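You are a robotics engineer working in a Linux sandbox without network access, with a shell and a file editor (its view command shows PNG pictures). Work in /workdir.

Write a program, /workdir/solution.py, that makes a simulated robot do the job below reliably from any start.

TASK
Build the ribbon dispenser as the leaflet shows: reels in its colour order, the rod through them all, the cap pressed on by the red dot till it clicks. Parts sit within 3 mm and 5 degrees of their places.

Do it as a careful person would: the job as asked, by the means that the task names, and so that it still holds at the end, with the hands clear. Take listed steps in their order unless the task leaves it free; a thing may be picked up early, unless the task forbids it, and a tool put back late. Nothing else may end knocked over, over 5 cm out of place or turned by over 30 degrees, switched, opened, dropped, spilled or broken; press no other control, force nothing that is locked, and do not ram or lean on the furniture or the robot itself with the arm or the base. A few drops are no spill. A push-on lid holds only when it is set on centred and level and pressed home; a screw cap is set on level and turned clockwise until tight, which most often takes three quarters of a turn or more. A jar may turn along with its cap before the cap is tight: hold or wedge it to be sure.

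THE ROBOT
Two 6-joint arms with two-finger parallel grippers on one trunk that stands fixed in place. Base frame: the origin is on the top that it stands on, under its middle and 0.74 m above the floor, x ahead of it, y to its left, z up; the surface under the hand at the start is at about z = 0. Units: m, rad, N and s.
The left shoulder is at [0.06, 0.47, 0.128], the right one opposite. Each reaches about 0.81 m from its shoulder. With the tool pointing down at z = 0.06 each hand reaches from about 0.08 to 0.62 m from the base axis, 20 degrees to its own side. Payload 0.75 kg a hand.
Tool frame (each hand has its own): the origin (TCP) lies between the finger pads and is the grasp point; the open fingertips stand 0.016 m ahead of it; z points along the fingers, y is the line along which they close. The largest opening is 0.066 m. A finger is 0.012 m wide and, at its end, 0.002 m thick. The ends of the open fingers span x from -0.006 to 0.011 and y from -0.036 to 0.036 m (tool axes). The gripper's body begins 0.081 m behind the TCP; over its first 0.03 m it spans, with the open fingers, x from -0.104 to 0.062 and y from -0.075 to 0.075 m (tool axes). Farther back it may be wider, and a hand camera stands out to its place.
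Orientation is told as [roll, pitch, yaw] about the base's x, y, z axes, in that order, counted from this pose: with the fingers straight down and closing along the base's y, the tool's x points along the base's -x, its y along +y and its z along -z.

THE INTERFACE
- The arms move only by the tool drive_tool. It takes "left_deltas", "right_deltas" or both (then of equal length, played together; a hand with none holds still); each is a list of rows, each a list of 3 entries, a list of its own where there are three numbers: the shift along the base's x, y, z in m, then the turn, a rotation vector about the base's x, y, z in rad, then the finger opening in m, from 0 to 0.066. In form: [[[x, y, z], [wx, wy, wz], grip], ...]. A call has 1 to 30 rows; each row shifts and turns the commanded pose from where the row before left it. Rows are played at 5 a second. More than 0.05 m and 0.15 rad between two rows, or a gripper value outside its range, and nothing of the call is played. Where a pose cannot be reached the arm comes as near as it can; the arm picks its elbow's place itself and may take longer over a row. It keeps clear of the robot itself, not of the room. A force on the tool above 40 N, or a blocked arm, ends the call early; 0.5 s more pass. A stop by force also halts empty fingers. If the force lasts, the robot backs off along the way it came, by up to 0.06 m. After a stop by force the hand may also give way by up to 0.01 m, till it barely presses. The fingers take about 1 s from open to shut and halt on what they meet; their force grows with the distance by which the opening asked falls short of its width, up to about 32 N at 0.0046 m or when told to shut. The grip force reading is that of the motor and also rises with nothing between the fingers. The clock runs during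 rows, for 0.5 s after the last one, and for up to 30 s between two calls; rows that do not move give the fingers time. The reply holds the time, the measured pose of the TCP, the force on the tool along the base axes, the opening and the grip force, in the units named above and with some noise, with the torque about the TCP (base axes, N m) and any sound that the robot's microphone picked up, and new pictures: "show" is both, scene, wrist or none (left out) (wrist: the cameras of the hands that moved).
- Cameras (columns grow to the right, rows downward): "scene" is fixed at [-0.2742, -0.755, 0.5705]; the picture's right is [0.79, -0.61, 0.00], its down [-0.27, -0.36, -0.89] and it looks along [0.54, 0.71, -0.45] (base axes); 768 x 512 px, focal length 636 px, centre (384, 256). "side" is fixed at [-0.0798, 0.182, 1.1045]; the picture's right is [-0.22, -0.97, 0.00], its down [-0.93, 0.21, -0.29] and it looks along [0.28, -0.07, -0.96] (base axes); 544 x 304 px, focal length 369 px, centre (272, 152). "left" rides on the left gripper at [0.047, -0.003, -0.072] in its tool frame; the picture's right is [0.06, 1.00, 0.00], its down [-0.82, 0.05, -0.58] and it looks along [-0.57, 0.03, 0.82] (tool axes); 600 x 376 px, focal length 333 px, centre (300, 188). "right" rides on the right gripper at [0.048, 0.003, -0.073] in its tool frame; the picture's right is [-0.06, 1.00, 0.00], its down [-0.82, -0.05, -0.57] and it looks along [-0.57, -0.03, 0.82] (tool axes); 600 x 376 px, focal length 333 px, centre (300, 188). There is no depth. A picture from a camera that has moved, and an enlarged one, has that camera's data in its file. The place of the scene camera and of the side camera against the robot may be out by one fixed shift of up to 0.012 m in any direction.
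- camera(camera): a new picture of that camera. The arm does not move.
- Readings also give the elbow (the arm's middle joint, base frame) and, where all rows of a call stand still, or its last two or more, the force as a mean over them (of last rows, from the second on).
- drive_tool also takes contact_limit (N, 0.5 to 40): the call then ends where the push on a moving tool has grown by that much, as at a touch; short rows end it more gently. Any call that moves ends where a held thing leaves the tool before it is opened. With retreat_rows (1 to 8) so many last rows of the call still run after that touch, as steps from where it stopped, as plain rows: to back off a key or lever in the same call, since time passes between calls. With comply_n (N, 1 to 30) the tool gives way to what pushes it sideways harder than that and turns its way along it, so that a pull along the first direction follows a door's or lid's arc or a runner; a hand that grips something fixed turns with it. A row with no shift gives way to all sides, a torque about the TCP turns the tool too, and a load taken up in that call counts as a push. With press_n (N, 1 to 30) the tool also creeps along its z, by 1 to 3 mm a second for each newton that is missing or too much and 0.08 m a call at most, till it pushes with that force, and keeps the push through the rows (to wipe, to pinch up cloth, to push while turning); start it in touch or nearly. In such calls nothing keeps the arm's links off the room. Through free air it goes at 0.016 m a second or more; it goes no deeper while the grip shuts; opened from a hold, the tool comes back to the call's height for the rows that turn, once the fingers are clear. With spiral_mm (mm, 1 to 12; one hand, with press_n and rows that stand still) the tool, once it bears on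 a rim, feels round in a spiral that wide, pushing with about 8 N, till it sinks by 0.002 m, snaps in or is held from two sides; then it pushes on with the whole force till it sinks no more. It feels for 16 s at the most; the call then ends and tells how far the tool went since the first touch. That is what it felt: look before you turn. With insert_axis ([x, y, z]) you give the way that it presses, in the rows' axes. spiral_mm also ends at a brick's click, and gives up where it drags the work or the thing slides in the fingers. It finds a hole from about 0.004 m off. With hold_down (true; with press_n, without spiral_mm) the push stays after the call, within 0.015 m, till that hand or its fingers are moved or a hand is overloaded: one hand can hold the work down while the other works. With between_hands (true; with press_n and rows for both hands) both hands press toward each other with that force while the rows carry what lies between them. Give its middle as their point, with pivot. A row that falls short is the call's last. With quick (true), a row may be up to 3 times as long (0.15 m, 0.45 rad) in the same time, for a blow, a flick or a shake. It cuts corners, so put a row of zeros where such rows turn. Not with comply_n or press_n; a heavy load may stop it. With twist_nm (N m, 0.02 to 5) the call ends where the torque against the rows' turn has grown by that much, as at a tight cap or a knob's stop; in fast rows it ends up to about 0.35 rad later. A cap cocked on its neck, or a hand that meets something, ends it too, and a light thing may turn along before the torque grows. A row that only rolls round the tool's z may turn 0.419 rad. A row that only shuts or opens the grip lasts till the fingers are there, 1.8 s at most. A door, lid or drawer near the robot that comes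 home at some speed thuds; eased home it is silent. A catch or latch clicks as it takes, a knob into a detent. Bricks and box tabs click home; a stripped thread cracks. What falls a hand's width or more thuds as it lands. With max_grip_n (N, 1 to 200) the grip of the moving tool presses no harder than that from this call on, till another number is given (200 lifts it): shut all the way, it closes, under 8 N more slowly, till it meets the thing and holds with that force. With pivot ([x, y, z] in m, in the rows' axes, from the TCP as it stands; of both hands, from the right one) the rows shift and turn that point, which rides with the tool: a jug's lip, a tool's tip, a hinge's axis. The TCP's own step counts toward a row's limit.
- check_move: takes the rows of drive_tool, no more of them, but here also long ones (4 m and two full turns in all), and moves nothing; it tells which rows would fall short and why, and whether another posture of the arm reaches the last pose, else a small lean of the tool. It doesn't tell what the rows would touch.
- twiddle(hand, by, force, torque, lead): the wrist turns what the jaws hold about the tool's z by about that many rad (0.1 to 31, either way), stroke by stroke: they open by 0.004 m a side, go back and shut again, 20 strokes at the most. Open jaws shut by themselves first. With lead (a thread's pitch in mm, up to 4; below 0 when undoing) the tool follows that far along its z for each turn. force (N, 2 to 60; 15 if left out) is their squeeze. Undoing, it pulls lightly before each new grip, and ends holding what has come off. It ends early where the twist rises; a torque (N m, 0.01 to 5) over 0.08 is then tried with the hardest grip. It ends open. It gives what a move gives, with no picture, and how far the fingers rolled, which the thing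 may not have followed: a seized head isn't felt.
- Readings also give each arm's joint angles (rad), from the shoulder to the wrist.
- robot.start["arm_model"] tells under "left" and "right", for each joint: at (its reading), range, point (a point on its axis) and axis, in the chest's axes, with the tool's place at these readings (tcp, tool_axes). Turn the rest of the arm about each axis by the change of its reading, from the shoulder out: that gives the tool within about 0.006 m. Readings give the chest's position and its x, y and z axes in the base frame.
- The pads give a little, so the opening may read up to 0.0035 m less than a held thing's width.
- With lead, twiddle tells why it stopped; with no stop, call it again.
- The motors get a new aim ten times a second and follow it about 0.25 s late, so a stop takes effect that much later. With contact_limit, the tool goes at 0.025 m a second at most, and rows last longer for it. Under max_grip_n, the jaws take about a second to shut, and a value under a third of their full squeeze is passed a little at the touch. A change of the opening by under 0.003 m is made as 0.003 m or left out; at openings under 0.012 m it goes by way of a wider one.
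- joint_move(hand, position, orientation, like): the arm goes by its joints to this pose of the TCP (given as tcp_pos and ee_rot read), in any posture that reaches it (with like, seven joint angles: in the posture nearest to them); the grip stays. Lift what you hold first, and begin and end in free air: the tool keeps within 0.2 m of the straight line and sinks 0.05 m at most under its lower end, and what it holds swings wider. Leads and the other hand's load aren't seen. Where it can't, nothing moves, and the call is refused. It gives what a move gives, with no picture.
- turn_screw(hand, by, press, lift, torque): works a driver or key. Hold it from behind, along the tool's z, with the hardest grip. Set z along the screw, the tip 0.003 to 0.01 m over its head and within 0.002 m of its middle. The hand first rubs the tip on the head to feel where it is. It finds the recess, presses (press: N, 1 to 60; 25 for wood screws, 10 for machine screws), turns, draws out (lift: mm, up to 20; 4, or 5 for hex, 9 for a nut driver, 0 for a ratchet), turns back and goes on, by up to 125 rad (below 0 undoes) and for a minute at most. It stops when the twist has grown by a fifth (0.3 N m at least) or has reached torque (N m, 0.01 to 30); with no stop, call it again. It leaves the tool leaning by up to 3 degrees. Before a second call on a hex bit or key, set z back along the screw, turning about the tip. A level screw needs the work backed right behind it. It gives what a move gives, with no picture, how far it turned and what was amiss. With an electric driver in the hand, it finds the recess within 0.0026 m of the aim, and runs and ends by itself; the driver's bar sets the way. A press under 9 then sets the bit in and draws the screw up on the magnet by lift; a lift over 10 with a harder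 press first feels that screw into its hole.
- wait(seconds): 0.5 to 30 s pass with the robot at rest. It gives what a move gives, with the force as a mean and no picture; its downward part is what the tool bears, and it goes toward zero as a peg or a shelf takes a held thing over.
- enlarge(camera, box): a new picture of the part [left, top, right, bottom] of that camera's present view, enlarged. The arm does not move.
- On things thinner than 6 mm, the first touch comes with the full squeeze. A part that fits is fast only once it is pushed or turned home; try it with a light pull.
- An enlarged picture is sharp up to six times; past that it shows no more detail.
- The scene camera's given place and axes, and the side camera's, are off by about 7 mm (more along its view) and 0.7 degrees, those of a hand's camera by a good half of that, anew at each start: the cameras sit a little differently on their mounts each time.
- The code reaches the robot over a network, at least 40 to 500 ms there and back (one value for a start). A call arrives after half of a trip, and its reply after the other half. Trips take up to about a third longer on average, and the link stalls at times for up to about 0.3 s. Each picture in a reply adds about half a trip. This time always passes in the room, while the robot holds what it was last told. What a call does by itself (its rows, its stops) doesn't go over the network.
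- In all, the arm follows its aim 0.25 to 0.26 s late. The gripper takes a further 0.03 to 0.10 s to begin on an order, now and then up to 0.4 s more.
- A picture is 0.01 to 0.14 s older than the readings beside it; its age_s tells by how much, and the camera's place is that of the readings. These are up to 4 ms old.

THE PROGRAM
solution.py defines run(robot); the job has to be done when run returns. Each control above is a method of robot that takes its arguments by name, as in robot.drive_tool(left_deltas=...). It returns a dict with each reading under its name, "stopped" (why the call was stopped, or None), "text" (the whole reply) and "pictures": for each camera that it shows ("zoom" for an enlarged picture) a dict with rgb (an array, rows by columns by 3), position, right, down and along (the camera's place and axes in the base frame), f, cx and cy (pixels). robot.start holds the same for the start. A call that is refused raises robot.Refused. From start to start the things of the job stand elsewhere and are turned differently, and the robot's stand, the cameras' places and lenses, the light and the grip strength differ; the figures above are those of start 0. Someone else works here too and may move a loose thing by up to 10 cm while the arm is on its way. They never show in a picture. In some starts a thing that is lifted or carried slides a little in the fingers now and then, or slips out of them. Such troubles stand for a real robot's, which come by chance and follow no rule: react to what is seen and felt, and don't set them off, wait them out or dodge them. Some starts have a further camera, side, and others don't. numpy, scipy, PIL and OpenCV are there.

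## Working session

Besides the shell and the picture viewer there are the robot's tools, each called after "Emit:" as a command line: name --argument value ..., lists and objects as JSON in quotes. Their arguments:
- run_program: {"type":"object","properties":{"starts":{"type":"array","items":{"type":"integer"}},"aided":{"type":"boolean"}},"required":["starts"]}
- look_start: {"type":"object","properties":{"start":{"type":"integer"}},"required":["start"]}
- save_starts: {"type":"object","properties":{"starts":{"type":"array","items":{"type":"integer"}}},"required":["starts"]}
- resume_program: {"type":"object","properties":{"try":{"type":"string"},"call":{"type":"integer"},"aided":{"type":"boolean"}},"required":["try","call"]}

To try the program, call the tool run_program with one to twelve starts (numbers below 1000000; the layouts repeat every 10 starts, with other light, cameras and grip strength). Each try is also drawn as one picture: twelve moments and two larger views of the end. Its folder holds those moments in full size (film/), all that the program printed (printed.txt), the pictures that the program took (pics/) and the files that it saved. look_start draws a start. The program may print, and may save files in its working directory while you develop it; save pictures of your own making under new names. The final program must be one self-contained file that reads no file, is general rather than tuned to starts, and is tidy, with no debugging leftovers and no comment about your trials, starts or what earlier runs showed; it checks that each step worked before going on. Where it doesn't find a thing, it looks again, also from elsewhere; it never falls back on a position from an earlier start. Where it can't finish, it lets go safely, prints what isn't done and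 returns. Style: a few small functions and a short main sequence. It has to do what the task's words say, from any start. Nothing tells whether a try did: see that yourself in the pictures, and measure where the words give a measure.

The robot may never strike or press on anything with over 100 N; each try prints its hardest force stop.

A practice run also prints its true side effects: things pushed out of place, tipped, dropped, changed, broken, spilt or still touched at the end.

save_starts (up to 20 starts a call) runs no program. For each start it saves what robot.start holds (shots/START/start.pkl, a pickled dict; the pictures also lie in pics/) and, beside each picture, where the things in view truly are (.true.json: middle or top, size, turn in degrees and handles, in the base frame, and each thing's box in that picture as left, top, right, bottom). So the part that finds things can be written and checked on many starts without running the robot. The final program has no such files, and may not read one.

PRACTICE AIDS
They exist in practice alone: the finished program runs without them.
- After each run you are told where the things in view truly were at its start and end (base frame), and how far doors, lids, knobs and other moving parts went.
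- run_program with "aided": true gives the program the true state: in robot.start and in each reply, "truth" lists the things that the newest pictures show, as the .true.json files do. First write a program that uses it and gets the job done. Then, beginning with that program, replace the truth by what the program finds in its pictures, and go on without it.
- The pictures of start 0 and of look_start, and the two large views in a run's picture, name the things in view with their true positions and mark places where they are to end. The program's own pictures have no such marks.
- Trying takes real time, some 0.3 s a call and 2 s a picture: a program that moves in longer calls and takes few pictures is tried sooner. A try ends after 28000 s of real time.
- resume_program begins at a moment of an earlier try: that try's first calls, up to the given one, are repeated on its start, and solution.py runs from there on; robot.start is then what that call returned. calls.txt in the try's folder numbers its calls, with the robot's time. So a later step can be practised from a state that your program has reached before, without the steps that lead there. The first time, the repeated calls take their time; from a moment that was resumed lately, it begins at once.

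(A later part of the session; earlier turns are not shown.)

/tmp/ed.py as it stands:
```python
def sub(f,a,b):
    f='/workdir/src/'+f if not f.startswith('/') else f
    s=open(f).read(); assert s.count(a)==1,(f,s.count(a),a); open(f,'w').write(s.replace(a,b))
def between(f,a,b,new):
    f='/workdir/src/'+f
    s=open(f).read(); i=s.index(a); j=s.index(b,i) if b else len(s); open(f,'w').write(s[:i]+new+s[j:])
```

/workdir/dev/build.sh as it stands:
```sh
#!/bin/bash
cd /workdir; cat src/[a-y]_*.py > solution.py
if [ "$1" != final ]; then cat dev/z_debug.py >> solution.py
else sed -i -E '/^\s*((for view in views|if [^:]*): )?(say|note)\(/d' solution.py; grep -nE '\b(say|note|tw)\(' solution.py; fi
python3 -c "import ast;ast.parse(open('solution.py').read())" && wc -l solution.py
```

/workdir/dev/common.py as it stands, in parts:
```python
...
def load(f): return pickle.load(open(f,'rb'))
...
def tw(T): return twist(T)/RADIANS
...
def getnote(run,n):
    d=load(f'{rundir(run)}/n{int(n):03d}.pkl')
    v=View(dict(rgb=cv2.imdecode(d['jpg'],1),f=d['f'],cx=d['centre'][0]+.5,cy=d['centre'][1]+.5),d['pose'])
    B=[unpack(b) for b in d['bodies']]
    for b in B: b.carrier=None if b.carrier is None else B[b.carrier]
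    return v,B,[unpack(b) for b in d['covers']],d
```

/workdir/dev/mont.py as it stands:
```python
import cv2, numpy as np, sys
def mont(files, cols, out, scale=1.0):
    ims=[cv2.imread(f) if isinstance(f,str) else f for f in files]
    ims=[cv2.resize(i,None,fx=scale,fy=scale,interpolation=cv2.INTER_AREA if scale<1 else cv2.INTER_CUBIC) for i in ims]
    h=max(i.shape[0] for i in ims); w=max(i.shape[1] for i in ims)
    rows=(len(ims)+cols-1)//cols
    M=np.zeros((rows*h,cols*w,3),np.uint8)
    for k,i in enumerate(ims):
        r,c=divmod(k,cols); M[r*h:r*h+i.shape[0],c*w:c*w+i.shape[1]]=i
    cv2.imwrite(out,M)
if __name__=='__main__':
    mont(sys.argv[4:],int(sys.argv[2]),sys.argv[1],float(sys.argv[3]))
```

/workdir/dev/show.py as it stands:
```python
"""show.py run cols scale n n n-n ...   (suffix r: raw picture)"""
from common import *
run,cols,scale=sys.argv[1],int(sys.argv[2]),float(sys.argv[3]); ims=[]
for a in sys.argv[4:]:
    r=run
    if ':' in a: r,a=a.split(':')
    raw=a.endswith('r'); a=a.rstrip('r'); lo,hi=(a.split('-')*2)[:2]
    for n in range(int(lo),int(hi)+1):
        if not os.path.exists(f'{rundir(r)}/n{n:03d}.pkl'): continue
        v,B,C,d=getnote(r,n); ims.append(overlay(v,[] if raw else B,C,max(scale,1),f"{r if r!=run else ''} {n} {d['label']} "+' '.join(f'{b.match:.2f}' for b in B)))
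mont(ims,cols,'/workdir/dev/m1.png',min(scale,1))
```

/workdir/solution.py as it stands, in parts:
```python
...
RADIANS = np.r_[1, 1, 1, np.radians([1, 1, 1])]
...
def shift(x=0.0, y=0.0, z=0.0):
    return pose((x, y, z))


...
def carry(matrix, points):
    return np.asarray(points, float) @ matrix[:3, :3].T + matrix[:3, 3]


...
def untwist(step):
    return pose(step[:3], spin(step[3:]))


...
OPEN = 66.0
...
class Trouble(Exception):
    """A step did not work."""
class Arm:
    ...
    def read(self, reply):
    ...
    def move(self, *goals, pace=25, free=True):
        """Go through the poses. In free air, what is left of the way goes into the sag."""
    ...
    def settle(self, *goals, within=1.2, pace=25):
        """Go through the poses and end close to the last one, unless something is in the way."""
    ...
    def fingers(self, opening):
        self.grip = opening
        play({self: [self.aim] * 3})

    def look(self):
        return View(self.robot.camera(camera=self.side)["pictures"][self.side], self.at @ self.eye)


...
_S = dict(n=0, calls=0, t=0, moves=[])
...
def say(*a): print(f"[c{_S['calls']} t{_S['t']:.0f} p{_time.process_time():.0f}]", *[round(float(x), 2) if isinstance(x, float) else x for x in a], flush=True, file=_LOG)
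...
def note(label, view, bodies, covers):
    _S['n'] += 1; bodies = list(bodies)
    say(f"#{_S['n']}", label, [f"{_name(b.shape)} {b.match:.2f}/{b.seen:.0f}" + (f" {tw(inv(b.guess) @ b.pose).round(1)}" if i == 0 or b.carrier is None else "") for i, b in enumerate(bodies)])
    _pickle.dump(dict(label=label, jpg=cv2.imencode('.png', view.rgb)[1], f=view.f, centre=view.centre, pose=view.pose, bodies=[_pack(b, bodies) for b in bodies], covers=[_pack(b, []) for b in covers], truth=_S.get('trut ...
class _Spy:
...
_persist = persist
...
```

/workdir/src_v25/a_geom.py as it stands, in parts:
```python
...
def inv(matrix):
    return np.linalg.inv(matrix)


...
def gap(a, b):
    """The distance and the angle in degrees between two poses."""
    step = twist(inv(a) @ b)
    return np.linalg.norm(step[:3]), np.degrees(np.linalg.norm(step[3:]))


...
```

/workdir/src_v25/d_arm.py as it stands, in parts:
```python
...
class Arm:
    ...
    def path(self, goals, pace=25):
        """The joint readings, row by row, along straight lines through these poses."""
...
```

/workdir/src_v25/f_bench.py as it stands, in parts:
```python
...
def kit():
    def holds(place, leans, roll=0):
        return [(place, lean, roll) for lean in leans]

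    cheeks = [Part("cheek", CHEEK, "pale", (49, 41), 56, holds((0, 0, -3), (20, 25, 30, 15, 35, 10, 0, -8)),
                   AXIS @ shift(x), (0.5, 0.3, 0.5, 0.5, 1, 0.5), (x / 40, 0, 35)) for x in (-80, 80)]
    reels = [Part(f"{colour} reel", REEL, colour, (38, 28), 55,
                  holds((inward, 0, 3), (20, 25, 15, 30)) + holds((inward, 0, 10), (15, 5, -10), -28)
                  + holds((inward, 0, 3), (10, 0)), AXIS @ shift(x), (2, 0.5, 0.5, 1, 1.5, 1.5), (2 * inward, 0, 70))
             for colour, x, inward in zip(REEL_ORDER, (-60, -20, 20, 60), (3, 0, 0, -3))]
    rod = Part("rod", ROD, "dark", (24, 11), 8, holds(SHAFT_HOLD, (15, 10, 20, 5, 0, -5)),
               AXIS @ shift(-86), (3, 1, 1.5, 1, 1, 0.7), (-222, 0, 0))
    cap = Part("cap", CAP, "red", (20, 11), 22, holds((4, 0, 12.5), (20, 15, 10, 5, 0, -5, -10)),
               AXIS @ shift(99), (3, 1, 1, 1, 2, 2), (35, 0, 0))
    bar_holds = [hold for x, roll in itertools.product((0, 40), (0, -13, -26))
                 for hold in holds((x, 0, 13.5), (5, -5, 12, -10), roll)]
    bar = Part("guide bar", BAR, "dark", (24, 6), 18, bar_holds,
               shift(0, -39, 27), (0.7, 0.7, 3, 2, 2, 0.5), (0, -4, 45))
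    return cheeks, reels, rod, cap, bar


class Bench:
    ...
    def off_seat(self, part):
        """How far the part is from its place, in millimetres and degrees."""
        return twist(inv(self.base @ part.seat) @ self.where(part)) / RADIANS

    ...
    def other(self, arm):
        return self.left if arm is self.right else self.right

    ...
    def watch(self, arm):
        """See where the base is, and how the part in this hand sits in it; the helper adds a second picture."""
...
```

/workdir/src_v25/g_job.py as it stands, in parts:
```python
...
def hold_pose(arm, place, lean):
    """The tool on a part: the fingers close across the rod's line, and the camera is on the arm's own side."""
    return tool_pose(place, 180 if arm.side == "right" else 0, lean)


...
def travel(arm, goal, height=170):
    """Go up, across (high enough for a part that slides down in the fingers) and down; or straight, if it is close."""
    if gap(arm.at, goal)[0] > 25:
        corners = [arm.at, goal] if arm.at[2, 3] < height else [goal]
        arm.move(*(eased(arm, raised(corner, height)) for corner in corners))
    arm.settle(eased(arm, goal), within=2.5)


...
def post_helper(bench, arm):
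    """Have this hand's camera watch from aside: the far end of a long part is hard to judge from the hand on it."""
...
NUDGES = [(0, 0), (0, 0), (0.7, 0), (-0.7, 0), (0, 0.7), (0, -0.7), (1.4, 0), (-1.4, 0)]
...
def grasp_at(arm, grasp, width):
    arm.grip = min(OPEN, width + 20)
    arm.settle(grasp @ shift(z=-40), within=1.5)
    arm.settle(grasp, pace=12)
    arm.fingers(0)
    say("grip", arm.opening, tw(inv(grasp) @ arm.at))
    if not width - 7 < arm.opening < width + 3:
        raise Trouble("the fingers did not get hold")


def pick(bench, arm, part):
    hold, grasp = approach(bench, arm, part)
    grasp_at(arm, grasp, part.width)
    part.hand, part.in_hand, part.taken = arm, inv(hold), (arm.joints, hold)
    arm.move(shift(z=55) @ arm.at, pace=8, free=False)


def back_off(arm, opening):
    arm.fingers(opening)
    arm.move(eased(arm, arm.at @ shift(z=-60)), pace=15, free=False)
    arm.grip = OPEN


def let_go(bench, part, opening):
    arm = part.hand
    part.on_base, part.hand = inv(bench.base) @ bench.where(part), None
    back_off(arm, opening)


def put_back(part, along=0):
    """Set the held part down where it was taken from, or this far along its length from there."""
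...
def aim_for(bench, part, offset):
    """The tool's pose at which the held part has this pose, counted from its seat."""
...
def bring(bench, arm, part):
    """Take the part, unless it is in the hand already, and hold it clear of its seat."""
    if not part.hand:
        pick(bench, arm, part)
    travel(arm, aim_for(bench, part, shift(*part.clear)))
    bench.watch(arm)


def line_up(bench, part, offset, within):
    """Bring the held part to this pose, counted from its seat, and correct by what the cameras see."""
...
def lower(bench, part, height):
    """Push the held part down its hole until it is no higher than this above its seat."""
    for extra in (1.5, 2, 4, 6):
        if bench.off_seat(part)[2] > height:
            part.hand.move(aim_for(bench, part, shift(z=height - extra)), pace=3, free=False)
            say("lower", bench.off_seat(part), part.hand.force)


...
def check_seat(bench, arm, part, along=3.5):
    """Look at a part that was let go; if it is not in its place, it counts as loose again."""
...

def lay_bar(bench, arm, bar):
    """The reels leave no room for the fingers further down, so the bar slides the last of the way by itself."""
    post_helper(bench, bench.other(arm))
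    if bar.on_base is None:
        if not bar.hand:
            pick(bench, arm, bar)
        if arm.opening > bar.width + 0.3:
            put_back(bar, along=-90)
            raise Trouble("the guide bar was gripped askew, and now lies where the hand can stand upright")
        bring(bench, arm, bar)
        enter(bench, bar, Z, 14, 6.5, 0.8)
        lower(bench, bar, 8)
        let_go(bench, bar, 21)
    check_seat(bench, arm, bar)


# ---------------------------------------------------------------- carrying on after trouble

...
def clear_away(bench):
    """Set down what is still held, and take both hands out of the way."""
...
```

```bash
cd /workdir && sed -n '/TROUBLE guide bar/,$p' runs/045_start7000/log.txt | cut -c1-200 | head -12; python3 - <<'E'
import sys; sys.path.insert(0,'/workdir/dev')
from common import *
for m in load('/workdir/runs/045_start7000/moves.pkl'):
    if 452<m['call']<475: print(m['call'],m['side'],tw(inv(m['goal'])@m['at']),m['force'],m['kw'])
E
grep -h "\] grip " runs/03[5-9]*/log.txt runs/04[0-5]*/log.txt | python3 -c "
import sys,re,numpy as np
V=np.array([re.findall(r'\[([^\]]*)\]',l)[1].split() for l in sys.stdin],float); d=np.linalg.norm(V[:,:3],axis=1); print(len(d),np.sort(d)[-20:].round(1))"
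```

```text
[c446 t719 p114] TROUBLE guide bar the guide bar is not in its place
[c451 t737 p114] hold (0, 0, 13.5) 5 0 margin 10
[c455 t743 p114] #183 pick guide bar [-1.2  0.2 -0.3  0.  -0.1  0. ] z 33.4 ['BAR 0.99/121 [-1.2  0.2 -0.3  0.  -0.1  0. ]']
[c466 t761 p114] grip 17.2 [  3.17 -17.43   1.98   0.84   0.35   1.59]
[c471 t770 p123] #184 sight [ 9.4 16.4  3.6 -0.   1.2  1.2] ['BASE 0.36/111 [-1.1  0.9  1.   0.2  0.6  1. ]', 'CHEEK 0.39/47', 'CHEEK 0.00/0', 'REEL 0.49/75', 'REEL 0.48/81', 'REEL 0.45/26', 'REEL 0.0
[c471 t770 p123] TROUBLE guide bar the base is not where it was
[c480 t797 p124] #185 base []
[c481 t799 p124]   << drive_tool {'heard': 'thud, thud'}
[c483 t801 p124] #186 base []
[c486 t805 p132] #187 base ['None 0.19/468 [  0.1  -8.  -12.   -0.7   1.3 -21.8]']
[c489 t818 p132] #188 base []
[c492 t823 p136] #189 base ['None 0.28/544 [-2.1 -1.6  4.3 -2.1  3.7  0.3]']
453 right [ 2.11  1.2   4.9  -0.06  0.41 -0.1 ] [-0.8 -3.7 -3.2] {'pace': 25}
454 right [-0.7   0.33 -1.83  0.05 -0.16 -0.07] [-2.5 -8.9 -3.5] {}
456 right [-1.19 -0.48 -3.    0.03 -0.36  0.12] [0.1 5.4 1.4] {'pace': 25}
457 right [ 0.02  0.82  0.36  0.06 -0.13  0.05] [-1.5 -4.5 -3.1] {}
458 right [-0.97  5.95 -4.76 -0.29 -0.56 -0.55] [-2.4 -1.3  1.5] {'pace': 12}
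459 right [-0.84  6.15 -3.46 -0.42 -0.4  -0.5 ] [-5.  -1.8  3.4] {}
460 right [-1.3   5.58 -3.   -0.32 -0.17 -0.37] [ -7.4 -14.3   1.1] {}
461 right [-1.1   5.47 -1.69 -0.39 -0.16 -0.55] [-5.8 11.1  6.9] {}
462 right [-0.29  4.33 -0.8  -0.33 -0.17 -0.27] [-10.6 -10.3   3.2] {}
463 right [ 0.08  2.78 -1.22 -0.23 -0.03 -0.37] [-7.3 -0.4  7.2] {}
464 right [-0.37  2.32 -1.42 -0.1  -0.09 -0.25] [-7.   2.   6.1] {}
465 right [ 2.05 -9.38  2.12  0.39  0.19  0.83] [-3.4  6.4  1.5] {}
467 right [  3.11 -10.85  23.56   0.33   2.53   1.09] [ 5.3 20.8 -3.3] {'pace': 8, 'free': False}
468 right [  2.26 -11.66  18.79   0.42   2.38   1.43] [ 1.3  2.2 -6.6] {}
469 right [ 3.62 -2.75  5.62  0.07  0.86  0.3 ] [-1.6 -6.2 -8.4] {'pace': 25}
470 right [-0.58  0.02  1.27  0.01  0.11  0.01] [ 1.5  8.7 -3.4] {}
474 right [-0.82  0.24 -0.6  -0.09 -0.13  0.12] [-0.4  1.3 -4.8] {'pace': 8, 'free': False}
578 [ 1.4  1.4  1.4  1.4  1.5  1.5  1.5  1.5  1.5  1.5  1.5  1.6  1.6  1.6
  1.6  1.6  1.8  1.9  3.8 17.8]
```

```bash
cd /workdir && python3 - <<'E'
import sys,re; sys.path.insert(0,'/workdir/dev')
from common import *
D=[]
for f in sorted(glob.glob('runs/03[5-9]*/log.txt')+glob.glob('runs/04[0-5]*/log.txt')):
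    calls=[int(l.split()[0][2:]) for l in open(f) if '] grip ' in l]
    try: M=load(os.path.dirname(f)+'/moves.pkl')
    except Exception: continue
    for c in calls:
        m=[m for m in M if m['call']<c and m['kw'].get('pace')==12]
        if m: D.append(np.r_[tw(inv(m[-1]['goal'])@m[-1]['at'])[:3],c,int(f.split('start')[1].split('/')[0])])
D=np.array(D); print(len(D),D[:,:3].mean(0),D[:,:3].std(0)); d=np.linalg.norm(D[:,:3],axis=1); print(D[np.argsort(d)[-14:]])
E
cat /tmp/ed.py
```

```text
578 [ 0.8   0.06 -0.24] [1.09 1.41 0.91]
[[   2.95    3.1     0.15  385.   7303.  ]
 [   1.67    3.94   -0.68  351.    304.  ]
 [   4.06    1.14   -1.23  300.    410.  ]
 [   2.89    3.34   -0.36   28.   7101.  ]
 [   2.49    3.54    1.05   39.    407.  ]
 [   2.96    3.33   -0.72   58.    127.  ]
 [   2.77    3.24   -1.83   62.    612.  ]
 [  -2.18    1.26   -3.96  282.    127.  ]
 [   2.9     3.42   -1.42   24.    713.  ]
 [   3.06    3.6    -1.32   26.   7707.  ]
 [   4.55    2.3    -1.67   61.   2117.  ]
 [   5.06    1.9    -0.95  307.   7505.  ]
 [  -0.77    4.41   -3.27  492.   7707.  ]
 [  -0.97    5.95   -4.76  466.   7000.  ]]
def sub(f,a,b):
    f='/workdir/src/'+f if not f.startswith('/') else f
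    s=open(f).read(); assert s.count(a)==1,(f,s.count(a),a); open(f,'w').write(s.replace(a,b))
def between(f,a,b,new):
    f='/workdir/src/'+f
    s=open(f).read(); i=s.index(a); j=s.index(b,i) if b else len(s); open(f,'w').write(s[:i]+new+s[j:])
```

```bash
cd /workdir && python3 - <<'E'
import sys,re; sys.path.insert(0,'/workdir/dev')
from common import *
import collections
cnt=collections.Counter()
for f in sorted(glob.glob('runs/03[5-9]*/moves.pkl')+glob.glob('runs/04[0-5]*/moves.pkl')):
    M=load(f); i=0
    while i<len(M):
        j=i
        while j+1<len(M) and M[j+1]['goal'] is M[i]['goal'] or (j+1<len(M) and np.allclose(M[j+1]['goal'],M[i]['goal'])): j+=1
        cnt[j-i+1]+=1
        if j-i+1>=7:
            d=[round(gap(m['at'],m['goal'])[0],1) for m in M[i:j+1]]
            if max(d[-3:])>2.4: print(f[5:19],M[i]['call'],M[i]['side'],M[i]['kw'],M[i]['goal'][:3,3].round(),*d)
        i=j+1
print(sorted(cnt.items()))
E
```

```text
036_start6/mov 52 right {'pace': 12} [186. 143.  60.] 0.8 3.0 3.5 3.1 1.3 1.9 3.0 0.8
036_start9/mov 43 right {'pace': 12} [235. 137.  60.] 3.9 1.0 1.4 1.2 0.9 1.2 3.3 0.8
037_start301/m 126 left {'pace': 12} [ 183. -148.   63.] 3.8 2.0 1.4 1.4 2.8 4.5 2.2 1.6
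037_start301/m 166 left {'pace': 12} [ 184. -111.   62.] 1.6 1.0 1.2 1.0 1.2 1.8 3.0 1.1
037_start302/m 132 left {'pace': 12} [ 135. -105.   56.] 2.1 2.4 4.6 1.7 2.0 3.4 2.9 1.2
037_start306/m 39 right {'pace': 12} [189. 142.  58.] 3.7 4.5 5.2 3.2 2.1 3.3 0.7
037_start306/m 53 right {'pace': 12} [190. 140.  58.] 2.6 3.3 2.5 1.5 1.0 2.5 2.4 2.0
037_start309/m 50 right {'pace': 12} [233. 137.  58.] 4.1 3.6 7.1 2.3 1.3 5.7 5.4 0.4
037_start309/m 85 right {'pace': 12} [234. 133.  59.] 2.4 1.3 0.8 1.4 2.0 1.7 2.8 0.7
037_start309/m 106 right {'pace': 12} [231. 127.  58.] 1.0 3.5 1.5 4.4 1.0 1.3 4.6 1.4
038_start3218/ 31 right {'pace': 12} [127. 104.  58.] 1.2 1.2 1.6 0.8 1.3 3.1 1.7 1.3
038_start3218/ 57 right {'pace': 12} [128. 102.  58.] 5.8 2.6 3.0 1.2 1.1 2.0 2.5 1.3
038_start3218/ 162 right {'pace': 12} [135.  88.  58.] 5.8 5.5 5.4 5.4 5.2 5.0 5.0 12.9
038_start410/m 386 right {'pace': 25} [163.  34.  85.] 5.5 3.8 2.9 2.8 2.5 3.0 1.8
038_start4319/ 50 right {'pace': 12} [233. 134.  58.] 6.1 3.3 1.6 1.9 1.4 2.3 5.5 7.5
038_start511/m 149 left {'pace': 12} [ 184. -109.   61.] 2.1 1.7 1.1 1.7 1.9 2.9 1.5 1.0
038_start511/m 186 left {'pace': 12} [183. -75.  71.] 6.1 3.0 4.5 1.2 2.1 3.8 1.7 3.9
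038_start511/m 201 left {'pace': 12} [183. -76.  71.] 2.2 1.2 1.3 1.9 1.2 1.4 2.6 2.0
038_start5425/ 115 left {'pace': 12} [237. -88.  62.] 1.9 2.1 1.8 3.6 3.2 2.5 0.3
038_start6538/ 29 right {'pace': 12} [127. 104.  59.] 2.7 1.2 3.7 1.1 1.1 2.8 0.9 1.4
038_start814/m 118 left {'pace': 12} [ 198. -100.   59.] 1.7 1.1 1.3 1.4 2.7 1.7 4.1 0.8
039_start1016/ 36 right {'pace': 12} [186. 145.  58.] 2.1 2.4 1.2 2.3 1.0 0.8 1.9 2.9
039_start309/m 32 right {'pace': 12} [233. 138.  60.] 2.5 3.3 2.0 0.9 3.4 1.2 1.2 3.3
039_start309/m 48 right {'pace': 12} [233. 137.  60.] 3.8 2.3 1.6 3.3 1.8 2.6 1.7 3.2
039_start3218/ 29 right {'pace': 12} [127. 106.  57.] 2.2 1.2 0.9 1.0 1.3 3.2 0.7 0.6
039_start4319/ 36 right {'pace': 12} [232. 137.  59.] 1.0 2.7 3.8 3.5 1.8 1.4 2.4 5.7
039_start4319/ 50 right {'pace': 12} [232. 137.  59.] 8.4 5.7 0.9 1.3 0.9 1.1 2.5 2.1
039_start6538/ 31 right {'pace': 12} [127. 104.  58.] 1.2 1.4 1.0 1.5 1.7 3.2 3.3 1.8
042_start4319/ 36 right {'pace': 12} [233. 139.  59.] 6.6 2.7 1.6 2.6 0.3 6.6 1.7 3.8
042_start4319/ 45 right {'pace': 12} [233. 139.  59.] 6.4 3.2 1.6 4.4 4.0 2.8 3.8 1.9
043_start1016/ 47 right {'pace': 12} [184. 144.  58.] 2.6 1.2 1.6 1.2 2.6 1.7 3.6 4.3
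043_start306/m 49 right {'pace': 12} [185. 143.  59.] 4.8 2.4 0.9 1.8 0.6 1.4 3.2 3.4
043_start306/m 194 left {'pace': 12} [187.  38.  56.] 1.6 1.2 1.1 1.0 0.9 1.4 2.8 3.1
043_start306/m 262 left {'pace': 12} [182. 314.  42.] 1.5 1.4 1.8 1.3 2.7 1.4 0.8
045_start7000/ 458 right {'pace': 12} [168.  35.  47.] 7.7 7.1 6.5 5.8 4.4 3.0 2.8 9.8
045_start7303/ 126 left {'pace': 12} [ 215. -111.   62.] 2.8 1.0 3.3 1.4 1.6 2.6 2.1 3.8
045_start7606/ 30 right {'pace': 12} [187. 143.  59.] 3.4 5.2 0.8 0.8 1.8 1.2 0.7 4.3
045_start7606/ 39 right {'pace': 12} [186. 143.  59.] 0.8 3.7 2.2 3.3 1.0 1.3 2.6 1.2
045_start7606/ 489 right {'pace': 12} [141.  56.  50.] 1.0 1.0 1.1 1.6 1.1 3.4 0.9 1.1
045_start7606/ 499 right {'pace': 12} [141.  57.  56.] 2.5 2.3 3.2 2.9 1.8 2.5 1.0 2.6
045_start7707/ 484 right {'pace': 12} [164. -51.  45.] 5.5 5.5 4.5 2.9 5.4 5.4 5.1 2.9
[(1, 6043), (2, 2270), (3, 692), (4, 306), (5, 126), (6, 52), (7, 36), (8, 100)]
```

```bash
cd /workdir && python3 - <<'E'
exec(open('/tmp/ed.py').read())
sub('f_bench.py','itertools.product((0, 40), (0, -13, -26))','itertools.product((40, 0), (0, -13, -26))')
sub('g_job.py','''    arm.grip = min(OPEN, width + 20)
    arm.settle(grasp @ shift(z=-40), within=1.5)
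    arm.settle(grasp, pace=12)
    arm.fingers(0)
''','''    arm.grip, sag = min(OPEN, width + 20), arm.sag
    arm.settle(grasp @ shift(z=-40), within=1.5)
    arm.settle(grasp, pace=12)
    if gap(arm.at, grasp)[0] > 4:
        arm.sag = sag
        raise Trouble("the fingers met something")
    arm.fingers(0)
''')
between('g_job.py','def lay_bar(','# ---------------------------------------------------------------- carrying on','''def peg_bar(bench, arm, bar):
    """Lower the held bar until both pegs are in its holes. If one is not, level the bar and try a little aside."""
    for x, y in NUDGES:
        aside = shift(0.3 + x, y - 0.3)
        line_up(bench, bar, aside @ shift(z=17), 0.8)
        arm.move(aim_for(bench, bar, aside @ shift(z=7.5)), pace=3, free=False)
        say("enter", bar.name, bench.off_seat(bar), arm.force)
        if bench.off_seat(bar)[2] < 11.5:
            lower(bench, bar, 8)
        bench.watch(arm)
        say("entered", bar.name, bench.off_seat(bar), "in hand", tw(bar.in_hand))
        if carry(untwist(bench.off_seat(bar) * RADIANS), (-65 * X, 65 * X))[:, 2].max() < 10.5:
            return
        arm.move(aim_for(bench, bar, aside @ shift(z=15)), pace=3, free=False)
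    raise Trouble("the guide bar does not go onto its pegs")


def rub_down(bench, arm, bar):
    """One end of the bar stands on its peg: rub it from side to side with the shut fingertips, so that it drops."""
    tips = bar.pose @ hold_pose(arm, (-45 * np.sign(bench.off_seat(bar)[4]), 0, 22), 5)
    arm.fingers(0)
    travel(arm, tips @ shift(z=-10), height=100)
    arm.move(*(tips @ shift(0, y, z) for y, z in ((0, 2), (4, 3), (-4, 4), (0, 5))), pace=2, free=False)
    bar.on_base = bar.seat
    back_off(arm, 0)


def lay_bar(bench, arm, bar):
    """The reels leave no room for the fingers further down, so the bar slides the last of the way by itself."""
    post_helper(bench, bench.other(arm))
    if not bar.hand and bar.pose is not None and np.all(np.abs(bench.off_seat(bar)[:3]) < (5, 5, 11)):
        rub_down(bench, arm, bar)
    elif bar.on_base is None:
        if not bar.hand:
            pick(bench, arm, bar)
        if arm.opening > bar.width + 0.3:
            put_back(bar, along=-90)
            raise Trouble("the guide bar was gripped askew, and now lies where the hand can stand upright")
        bring(bench, arm, bar)
        peg_bar(bench, arm, bar)
        let_go(bench, bar, 21)
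    check_seat(bench, arm, bar)


''')
E
cat > dev/t_cock.py <<'E'

def run(robot):
    robot = _Spy(robot); bench = Bench(robot); arm, bar = bench.right, bench.bar
    bar.pose = bench.base @ bar.seat @ untwist(np.array([-0.06,-1.44,6.86,0.06,-4.69,-0.76]) * RADIANS)
    bar.in_hand = inv(hold_pose(arm, (40, 0, 13.5), 5))
    print(_persist(bench, lay_bar, arm, bar))
    clear_away(bench)
E
dev/build.sh && cat dev/t_cock.py >> solution.py
```

```text
1490 solution.py
```

Emit:
resume_program --try "045_start7000" --call 446 --aided true

```text
start 7000: the program ran to its end; ended at 850 s after 60 calls; force stops 0; side effects: none; picture: runs/047_start7000/film.png
truly, at the start (base frame, m): dispenser base middle [0.202, 0.037, 0.018], turned -94.0 degrees; dispenser cheek middle [0.211, -0.124, 0.043], turned -104.0 degrees; dispenser cheek middle [0.196, -0.182, 0.043], turned -104.0 degrees; red satin reel middle [0.249, 0.284, 0.038], turned -61.0 degrees; yellow satin reel middle [0.19, 0.389, 0.038], turned -61.0 degrees; green satin reel middle [0.278, 0.232, 0.038], turned -61.0 degrees; blue satin reel middle [0.219, 0.336, 0.038], turned -61.0 degrees; guide bar middle [0.171, -0.279, 0.024], turned -104.0 degrees; reel rod middle [0.029, 0.167, 0.024], turned 10.0 degrees; red rod cap middle [-0.001, -0.175, 0.02], turned 123.0 degrees; reel cradle middle [0.234, 0.31, 0.008], turned -61.0 degrees; parts board middle [0.188, -0.216, 0.009], turned -104.0 degrees; leaflet middle [0.47, 0.051, 0.133], turned -88.0 degrees; rod rest middle [0.03, 0.163, 0.012], turned -80.0 degrees; orange overlock cone middle [0.53, 0.505, 0.051], turned -90.0 degrees
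truly, at the end (base frame, m): dispenser base middle [0.203, 0.035, 0.018], turned -93.0 degrees; dispenser cheek middle [0.208, -0.045, 0.042], turned -93.0 degrees; dispenser cheek middle [0.217, 0.114, 0.042], turned -93.0 degrees; red satin reel middle [0.217, 0.094, 0.048], turned -93.0 degrees; yellow satin reel middle [0.214, 0.053, 0.048], turned -93.0 degrees; green satin reel middle [0.212, 0.014, 0.048], turned -93.0 degrees; blue satin reel middle [0.209, -0.027, 0.048], turned -93.0 degrees; guide bar middle [0.164, 0.037, 0.027], turned -94.0 degrees; reel rod middle [0.213, 0.041, 0.048], turned -3.0 degrees; red rod cap middle [0.207, -0.064, 0.048], turned 177.0 degrees; reel cradle middle [0.233, 0.309, 0.008], turned -61.0 degrees; parts board middle [0.188, -0.216, 0.009], turned -104.0 degrees; orange overlock cone middle [0.53, 0.505, 0.051], turned -90.0 degrees; teal overlock cone middle [0.55, 0.58, 0.051], turned -90.0 degrees
Trouble with the guide bar: the guide bar is not in its place
Trouble with the guide bar: the guide bar is not in its place
True
```

```bash
cd /workdir && grep -v learn runs/047_start7000/log.txt | cut -c1-170;  python3 - <<'E'
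import sys; sys.path.insert(0,'/workdir/dev')
from common import *
v,B,C,d=getnote('045_start7000',180); base=B[0].pose
for m in load('/workdir/runs/047_start7000/moves.pkl'):
    if m['side']=='right': print(m['call'],carry(inv(base)@m['goal'],(2.5,0,16)),carry(inv(base)@m['at'],(2.5,0,16)),m['force'],m['kw'])
E
```

```text
[c454 t746 p1] #1 sight [ 0.8 -1.  -3.3  0.1  0.3 -0.2] ['BASE 0.85/14 [ 0.4  0.2 -0.1  0.   0.   0. ]', 'CHEEK 0.00/0', 'CHEEK 0.00/0', 'REEL 0.98/21', 'REEL 0.98/59', '
[c455 t746 p1] #2 sight [-0.1  1.3  3.7 -0.1 -0.3 -0.3] ['BASE 0.79/92 [-0.1  1.3  3.7 -0.1 -0.3 -0.3]', 'CHEEK 0.96/77', 'CHEEK 1.00/35', 'REEL 0.99/183', 'REEL 0.98/188
[c455 t746 p1] #3 measure guide bar [ 0.5 -1.3  6.3  2.5 -3.7 -0.6] ['BAR 0.94/161 [ 0.5 -1.3  6.3  2.5 -3.7 -0.6]']
[c455 t746 p1] #4 measure guide bar [ 0.5 -1.3  6.3  2.5 -3.7 -0.6] ['BAR 0.94/161 [ 0.5 -1.3  6.3  2.5 -3.7 -0.6]']
[c455 t746 p1] placed guide bar 0.94 [ 0.51 -1.28  6.29  2.51 -3.69 -0.6 ]
[c459 t752 p1] #5 sight [ 0.2 -1.3 -3.5  0.2  0.1 -0.2] ['BASE 0.83/14 [ 0.2  0.2 -0.2  0.  -0.  -0.1]', 'CHEEK 0.00/0', 'CHEEK 0.00/0', 'REEL 1.00/19', 'REEL 0.96/60', '
[c460 t752 p2] #6 sight [-0.3  0.5  3.3 -0.4 -0.1 -0. ] ['BASE 0.80/95 [-0.3  0.5  3.3 -0.4 -0.1 -0. ]', 'CHEEK 0.97/88', 'CHEEK 1.00/35', 'REEL 0.98/191', 'REEL 0.97/202
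[c460 t752 p2] #7 measure guide bar [-0.4 -0.7  5.7  3.2 -4.4 -0.2] ['BAR 0.93/176 [-0.4 -0.7  5.7  3.2 -4.4 -0.2]']
[c460 t752 p2] #8 measure guide bar [-0.4 -0.7  5.7  3.2 -4.4 -0.2] ['BAR 0.93/176 [-0.4 -0.7  5.7  3.2 -4.4 -0.2]']
[c460 t752 p2] placed guide bar 0.93 [-0.36 -0.74  5.66  3.15 -4.36 -0.22]
[c460 t752 p2] TROUBLE guide bar the guide bar is not in its place
[c473 t775 p10] #9 sight [ 2.2 -1.   0.8 -0.1 -0.6  0.8] ['BASE 0.81/150 [-0.1 -0.   0.1 -0.1 -0.2 -0.1]', 'CHEEK 0.98/48', 'CHEEK 0.88/33', 'REEL 0.97/90', 'REEL 0.97/10
[c474 t775 p10] #10 sight [-0.5  1.2 -1.3  0.2  0.3 -0.1] ['BASE 0.86/101 [-0.5  1.2 -1.3  0.2  0.3 -0.1]', 'CHEEK 0.96/76', 'CHEEK 0.97/40', 'REEL 0.98/181', 'REEL 0.97/
[c474 t775 p11] #11 measure guide bar [ 0.1 -1.3  7.   4.9 -4.9 -0.7] ['BAR 0.91/272 [ 0.1 -1.3 -3.   4.9 -4.9 -0.7]']
[c474 t775 p11] #12 measure guide bar [ 0.1 -1.3  7.   4.9 -4.9 -0.7] ['BAR 0.91/272 [ 0.1 -1.3 -3.   4.9 -4.9 -0.7]']
[c474 t775 p11] placed guide bar 0.91 [ 0.06 -1.31  7.01  4.92 -4.95 -0.66]
[c484 t800 p19] #13 sight [ 0.6 -0.9  1.2 -0.2 -0.3  0.1] ['BASE 0.84/151 [-0.3 -0.2  0.3 -0.  -0.3 -0.1]', 'CHEEK 0.97/48', 'CHEEK 0.87/31', 'REEL 0.98/89', 'REEL 0.97/1
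[c485 t800 p19] #14 sight [-0.6  1.  -0.1  0.3  0.6  0.1] ['BASE 0.92/93 [-0.6  1.  -0.1  0.3  0.6  0.1]', 'CHEEK 0.96/88', 'CHEEK 1.00/35', 'REEL 0.99/193', 'REEL 0.97/1
[c485 t800 p20] #15 measure guide bar [ 0.  -1.3  6.8  5.  -4.8 -0.7] ['BAR 0.87/285 [ 0.  -1.3  6.8  5.  -4.8 -0.7]']
[c485 t800 p20] #16 measure guide bar [ 0.  -1.3  6.8  5.  -4.8 -0.7] ['BAR 0.87/285 [ 0.  -1.3  6.8  5.  -4.8 -0.7]']
[c485 t800 p20] placed guide bar 0.87 [ 0.   -1.25  6.81  4.98 -4.78 -0.7 ]
[c485 t800 p20] TROUBLE guide bar the guide bar is not in its place
[c499 t833 p20] #17 sight [-0.7  0.  -1.8 -0.3 -0.5  0.1] ['BASE 0.88/148 [ 0.2  0.3 -0.2 -0.2 -0.3 -0.1]', 'CHEEK 0.99/48', 'CHEEK 0.98/33', 'REEL 0.97/92', 'REEL 0.98/1
[c500 t833 p20] #18 sight [-0.1  1.9  0.9  1.6  0.9 -0.2] ['BASE 0.93/128 [-0.1  1.9  0.9  1.6  0.9 -0.2]', 'CHEEK 0.97/78', 'CHEEK 1.00/41', 'REEL 0.98/179', 'REEL 0.98/
[c500 t833 p20] #19 measure guide bar [ 0.2 -0.9  0.7 -0.5  0.1  0. ] ['BAR 0.91/265 [ 0.2 -0.9  0.7 -0.5  0.1  0. ]']
[c500 t833 p20] #20 measure guide bar [ 0.2 -0.9  0.7 -0.5  0.1  0. ] ['BAR 0.91/265 [ 0.2 -0.9  0.7 -0.5  0.1  0. ]']
[c500 t833 p20] placed guide bar 0.91 [ 0.18 -0.86  0.67 -0.55  0.11  0.04]Traceback (most recent call last):
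  File "<stdin>", line 4, in <module>
  File "/workdir/dev/common.py", line 6, in load
    def load(f): return pickle.load(open(f,'rb'))
                                    ~~~~^^^^^^^^
FileNotFoundError: [Errno 2] No such file or directory: '/workdir/runs/047_start7000/moves.pkl'
```

```bash
cd /workdir && python3 - <<'E'
import sys; sys.path.insert(0,'/workdir/dev')
from common import *
st=load('/workdir/dev/resume.pkl'); a=st['arms']['left']; print(a['joints'])
for m in load('/workdir/runs/045_start7000/moves.pkl'):
    if m['side']=='left' and m['call']>360 and m['call']<450: print(m['call'],m['at'][:3,3],m['q'])
E
sed -n '1,60p' runs/047_start7000/calls.txt | tail -5; tail -62 runs/047_start7000/calls.txt | cut -c1-150 | head -30
```

```text
[ 1.76 -0.47  2.24 -0.18  1.31  0.96]
365 [232.42 185.24 109.84] [ 0.81 -0.21  2.31  0.53  0.79 -1.16]
369 [254.44 439.62 293.46] [ 0.16 -0.53  1.85 -0.03  1.84 -1.37]
370 [250.26 440.83 290.41] [ 0.16 -0.54  1.87 -0.03  1.83 -1.39]
372 [ 40.22 233.82 168.7 ] [ 1.78 -0.47  2.24 -0.19  1.3   0.97]
373 [ 43.39 233.7  169.  ] [ 1.76 -0.47  2.24 -0.18  1.31  0.96]
56 103.9 s drive_tool
57 106.1 s drive_tool
58 107.7 s drive_tool
59 109.0 s drive_tool
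60 111.8 s drive_tool
445 719.3 s camera
446 730.7 s camera
447 732.7 s drive_tool
448 734.7 s drive_tool
449 736.5 s drive_tool
450 741.4 s drive_tool
451 742.6 s drive_tool
452 744.8 s drive_tool
453 746.3 s drive_tool
454 746.4 s camera
455 746.9 s camera
456 748.7 s drive_tool
457 750.3 s drive_tool
458 751.8 s drive_tool
459 751.9 s camera
460 752.4 s camera
461 753.8 s drive_tool
462 755.0 s drive_tool
463 756.1 s drive_tool
464 758.5 s drive_tool
465 760.5 s drive_tool
466 762.2 s drive_tool
467 764.0 s drive_tool
468 765.6 s drive_tool
469 770.2 s drive_tool
470 771.3 s drive_tool
471 773.5 s drive_tool
472 775.1 s drive_tool
473 775.1 s camera
474 783.7 s camera
```

```bash
cd /workdir && cat > dev/t_cock.py <<'E'

def truth_of(robot):
    T = robot.camera(camera='scene')['truth']; T = T['things'] if isinstance(T, dict) else T
    return [(t['centre'], t['yaw'], t['tilt']) for t in T if 'bar' in t['name'] or 'base' in t['name']]
def run(robot):
    robot = _Spy(robot); bench = Bench(robot); arm, bar = bench.right, bench.bar
    bench.left.opening = 66
    bar.pose = bench.base @ bar.seat @ untwist(np.array([-0.06,-1.44,6.86,0.06,-4.69,-0.76]) * RADIANS)
    tips = bar.pose @ hold_pose(arm, (45, 0, 22), 5)
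    arm.fingers(0)
    travel(arm, tips @ shift(z=-10), height=100)
    for y, z in ((0, 2), (4, 3), (-4, 4), (0, 5), (4,5), (-4,5)):
        arm.move(tips @ shift(0, y, z), pace=2, free=False)
        say(carry(inv(bench.base) @ tips @ shift(0, y, z), (2.5, 0, 16)), carry(inv(bench.base) @ arm.at, (2.5, 0, 16)), arm.force, truth_of(robot))
        note('rub', arm.look(), [], [])
E
dev/build.sh && cat dev/t_cock.py >> solution.py
```

```text
1490 solution.py
```

Emit:
resume_program --try "045_start7000" --call 446 --aided true

```text
start 7000: the program ran to its end; ended at 752 s after 21 calls; force stops 0; side effects: none; picture: runs/048_start7000/film.png
truly, at the start (base frame, m): dispenser base middle [0.202, 0.037, 0.018], turned -94.0 degrees; dispenser cheek middle [0.211, -0.124, 0.043], turned -104.0 degrees; dispenser cheek middle [0.196, -0.182, 0.043], turned -104.0 degrees; red satin reel middle [0.249, 0.284, 0.038], turned -61.0 degrees; yellow satin reel middle [0.19, 0.389, 0.038], turned -61.0 degrees; green satin reel middle [0.278, 0.232, 0.038], turned -61.0 degrees; blue satin reel middle [0.219, 0.336, 0.038], turned -61.0 degrees; guide bar middle [0.171, -0.279, 0.024], turned -104.0 degrees; reel rod middle [0.029, 0.167, 0.024], turned 10.0 degrees; red rod cap middle [-0.001, -0.175, 0.02], turned 123.0 degrees; reel cradle middle [0.234, 0.31, 0.008], turned -61.0 degrees; parts board middle [0.188, -0.216, 0.009], turned -104.0 degrees; leaflet middle [0.47, 0.051, 0.133], turned -88.0 degrees; rod rest middle [0.03, 0.163, 0.012], turned -80.0 degrees; orange overlock cone middle [0.53, 0.505, 0.051], turned -90.0 degrees
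truly, at the end (base frame, m): dispenser base middle [0.202, 0.035, 0.018], turned -94.0 degrees; dispenser cheek middle [0.207, -0.045, 0.042], turned -94.0 degrees; dispenser cheek middle [0.217, 0.114, 0.042], turned -94.0 degrees; red satin reel middle [0.216, 0.094, 0.048], turned -94.0 degrees; yellow satin reel middle [0.214, 0.053, 0.048], turned -94.0 degrees; green satin reel middle [0.211, 0.014, 0.048], turned -94.0 degrees; blue satin reel middle [0.208, -0.026, 0.048], turned -94.0 degrees; guide bar middle [0.162, 0.038, 0.035], turned -95.0 degrees; reel rod middle [0.213, 0.041, 0.048], turned -4.0 degrees; rod rest middle [0.029, 0.163, 0.012], turned -80.0 degrees; parts board middle [0.188, -0.216, 0.009], turned -104.0 degrees; cap rest middle [-0.002, -0.175, 0.006], turned -57.0 degrees; reel cradle middle [0.233, 0.309, 0.008], turned -61.0 degrees; leaflet middle [0.47, 0.051, 0.133], turned -88.0 degrees
```

```bash
cd /workdir && cut -c1-220 runs/048_start7000/log.txt; python3 dev/show.py 048_start7000 3 1 1-6r
```

```text
[c451 t739 p0] [ 45.39 -41.05  41.45] [ 44.77 -42.1   46.37] [-1.  -2.3  5.3] [([0.202, 0.035, 0.018], -94.0, 0), ([0.162, 0.038, 0.035], -95.0, 8)]
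[c452 t739 p0] #1 rub []
[c454 t742 p0] [ 45.33 -45.05  40.45] [ 44.54 -42.18  46.38] [1.9 1.8 8.2] [([0.202, 0.035, 0.018], -94.0, 0), ([0.162, 0.038, 0.035], -95.0, 8)]
[c455 t742 p0] #2 rub []
[c457 t744 p0] [ 45.43 -37.05  39.46] [ 43.32 -41.7   46.18] [-3.3 -3.3  3.1] [([0.202, 0.035, 0.018], -94.0, 0), ([0.162, 0.038, 0.035], -95.0, 8)]
[c458 t744 p0] #3 rub []
[c460 t747 p0] [ 45.37 -41.05  38.45] [ 43.29 -41.53  46.09] [-1.6 -3.   7.8] [([0.202, 0.035, 0.018], -94.0, 0), ([0.162, 0.038, 0.035], -95.0, 8)]
[c461 t747 p0] #4 rub []
[c463 t749 p1] [ 45.32 -45.05  38.45] [ 43.13 -41.51  46.08] [2.  3.  9.6] [([0.202, 0.035, 0.018], -94.0, 0), ([0.162, 0.038, 0.035], -95.0, 8)]
[c464 t749 p1] #5 rub []
[c466 t752 p1] [ 45.43 -37.05  38.46] [ 42.99 -41.19  46.14] [-4.2 -7.7  2.4] [([0.202, 0.035, 0.018], -94.0, 0), ([0.162, 0.038, 0.035], -95.0, 8)]
[c467 t752 p1] #6 rub []
```

View /workdir/dev/m1.png

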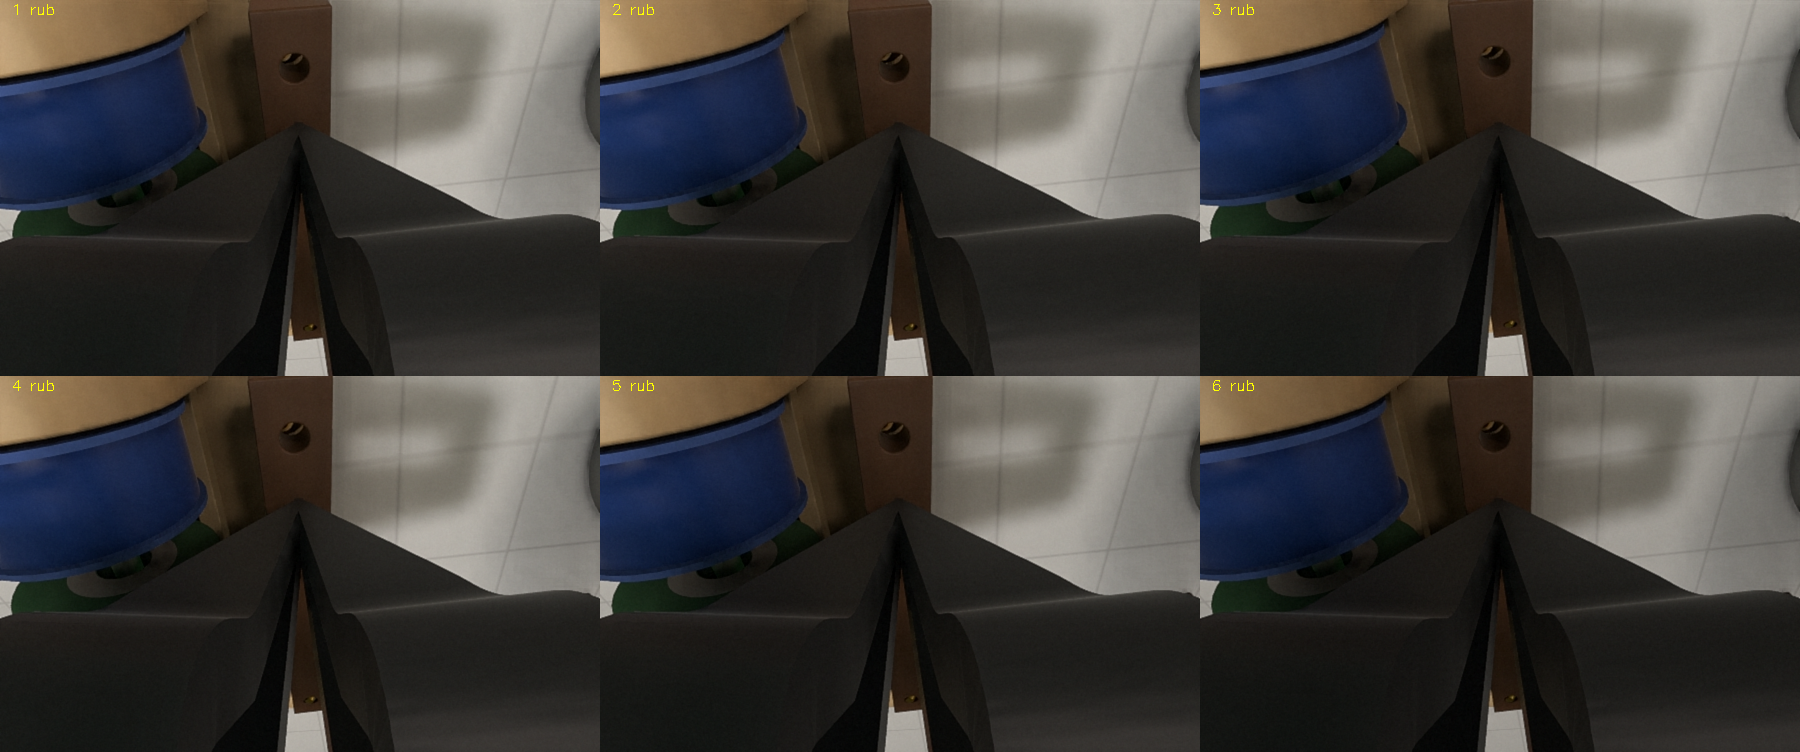

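```bash
cd /workdir && python3 - <<'E'
exec(open('/tmp/ed.py').read())
between('g_job.py','def rub_down(','def lay_bar(','''def rub_down(bench, arm, bar):
    """One end of the bar stands on its peg: with the shut fingertips, stroke it toward the peg, so that it drops."""
    x = -45 * np.sign(bench.off_seat(bar)[4])
    side = np.sign(carry(inv(bench.base @ bar.seat) @ bar.pose, x * X)[1] + 0.6)
    start, end = (bench.base @ bar.seat @ hold_pose(arm, (x, y * side, z), 5) for y, z in ((7, 38), (-8, 31)))
    arm.fingers(0)
    travel(arm, shift(z=10) @ start, height=100)
    arm.settle(start)
    arm.move(end, pace=1.5, free=False)
    bar.on_base = bar.seat
    back_off(arm, 0)


''')
E
cat > dev/t_cock.py <<'E'

def truth_of(robot):
    T = robot.camera(camera='scene')['truth']; T = T['things'] if isinstance(T, dict) else T
    return [(t['centre'], t['yaw'], t['tilt']) for t in T if 'bar' in t['name'] or 'base' in t['name']]
def run(robot):
    robot = _Spy(robot); bench = Bench(robot); arm, bar = bench.right, bench.bar
    bench.left.opening = 66
    bar.in_hand = inv(hold_pose(arm, (40, 0, 13.5), 5))
    bar.on_base = bar.seat
    print(_persist(bench, lay_bar, arm, bar))
    for m in _S['moves']:
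        if m['side'] == 'right' and m['at'][2, 3] < 80: say(m['call'], carry(inv(bench.base) @ m['goal'], (2.5, 0, 16)), carry(inv(bench.base) @ m['at'], (2.5, 0, 16)), m['force'])
    say(truth_of(robot))
E
dev/build.sh && cat dev/t_cock.py >> solution.py
```

```text
1493 solution.py
```

Emit:
resume_program --try "045_start7000" --call 446 --aided true

```text
start 7000: the program ran to its end; ended at 983 s after 107 calls; force stops 0; side effects: rd blue is still touched; picture: runs/049_start7000/film.png
truly, at the start (base frame, m): dispenser base middle [0.202, 0.037, 0.018], turned -94.0 degrees; dispenser cheek middle [0.211, -0.124, 0.043], turned -104.0 degrees; dispenser cheek middle [0.196, -0.182, 0.043], turned -104.0 degrees; red satin reel middle [0.249, 0.284, 0.038], turned -61.0 degrees; yellow satin reel middle [0.19, 0.389, 0.038], turned -61.0 degrees; green satin reel middle [0.278, 0.232, 0.038], turned -61.0 degrees; blue satin reel middle [0.219, 0.336, 0.038], turned -61.0 degrees; guide bar middle [0.171, -0.279, 0.024], turned -104.0 degrees; reel rod middle [0.029, 0.167, 0.024], turned 10.0 degrees; red rod cap middle [-0.001, -0.175, 0.02], turned 123.0 degrees; reel cradle middle [0.234, 0.31, 0.008], turned -61.0 degrees; parts board middle [0.188, -0.216, 0.009], turned -104.0 degrees; leaflet middle [0.47, 0.051, 0.133], turned -88.0 degrees; rod rest middle [0.03, 0.163, 0.012], turned -80.0 degrees; orange overlock cone middle [0.53, 0.505, 0.051], turned -90.0 degrees
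truly, at the end (base frame, m): dispenser base middle [0.203, 0.035, 0.018], turned -93.0 degrees; dispenser cheek middle [0.208, -0.045, 0.042], turned -93.0 degrees; dispenser cheek middle [0.217, 0.114, 0.042], turned -93.0 degrees; red satin reel middle [0.217, 0.094, 0.048], turned -93.0 degrees; yellow satin reel middle [0.214, 0.053, 0.048], turned -93.0 degrees; green satin reel middle [0.212, 0.014, 0.048], turned -93.0 degrees; blue satin reel middle [0.209, -0.027, 0.048], turned -93.0 degrees; guide bar middle [0.163, 0.038, 0.035], turned -94.0 degrees; reel rod middle [0.213, 0.041, 0.048], turned -3.0 degrees; rod rest middle [0.029, 0.163, 0.012], turned -80.0 degrees; parts board middle [0.188, -0.216, 0.009], turned -104.0 degrees; cap rest middle [-0.002, -0.175, 0.006], turned -57.0 degrees; reel cradle middle [0.233, 0.309, 0.008], turned -61.0 degrees; leaflet middle [0.47, 0.051, 0.133], turned -88.0 degrees
Trouble with the guide bar: the guide bar is not in its place
Trouble with the guide bar: the guide bar is not in its place
Trouble with the guide bar: the guide bar is not in its place
Trouble with the guide bar: the guide bar is not in its place
Trouble with the guide bar: the guide bar is not in its place
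False
```

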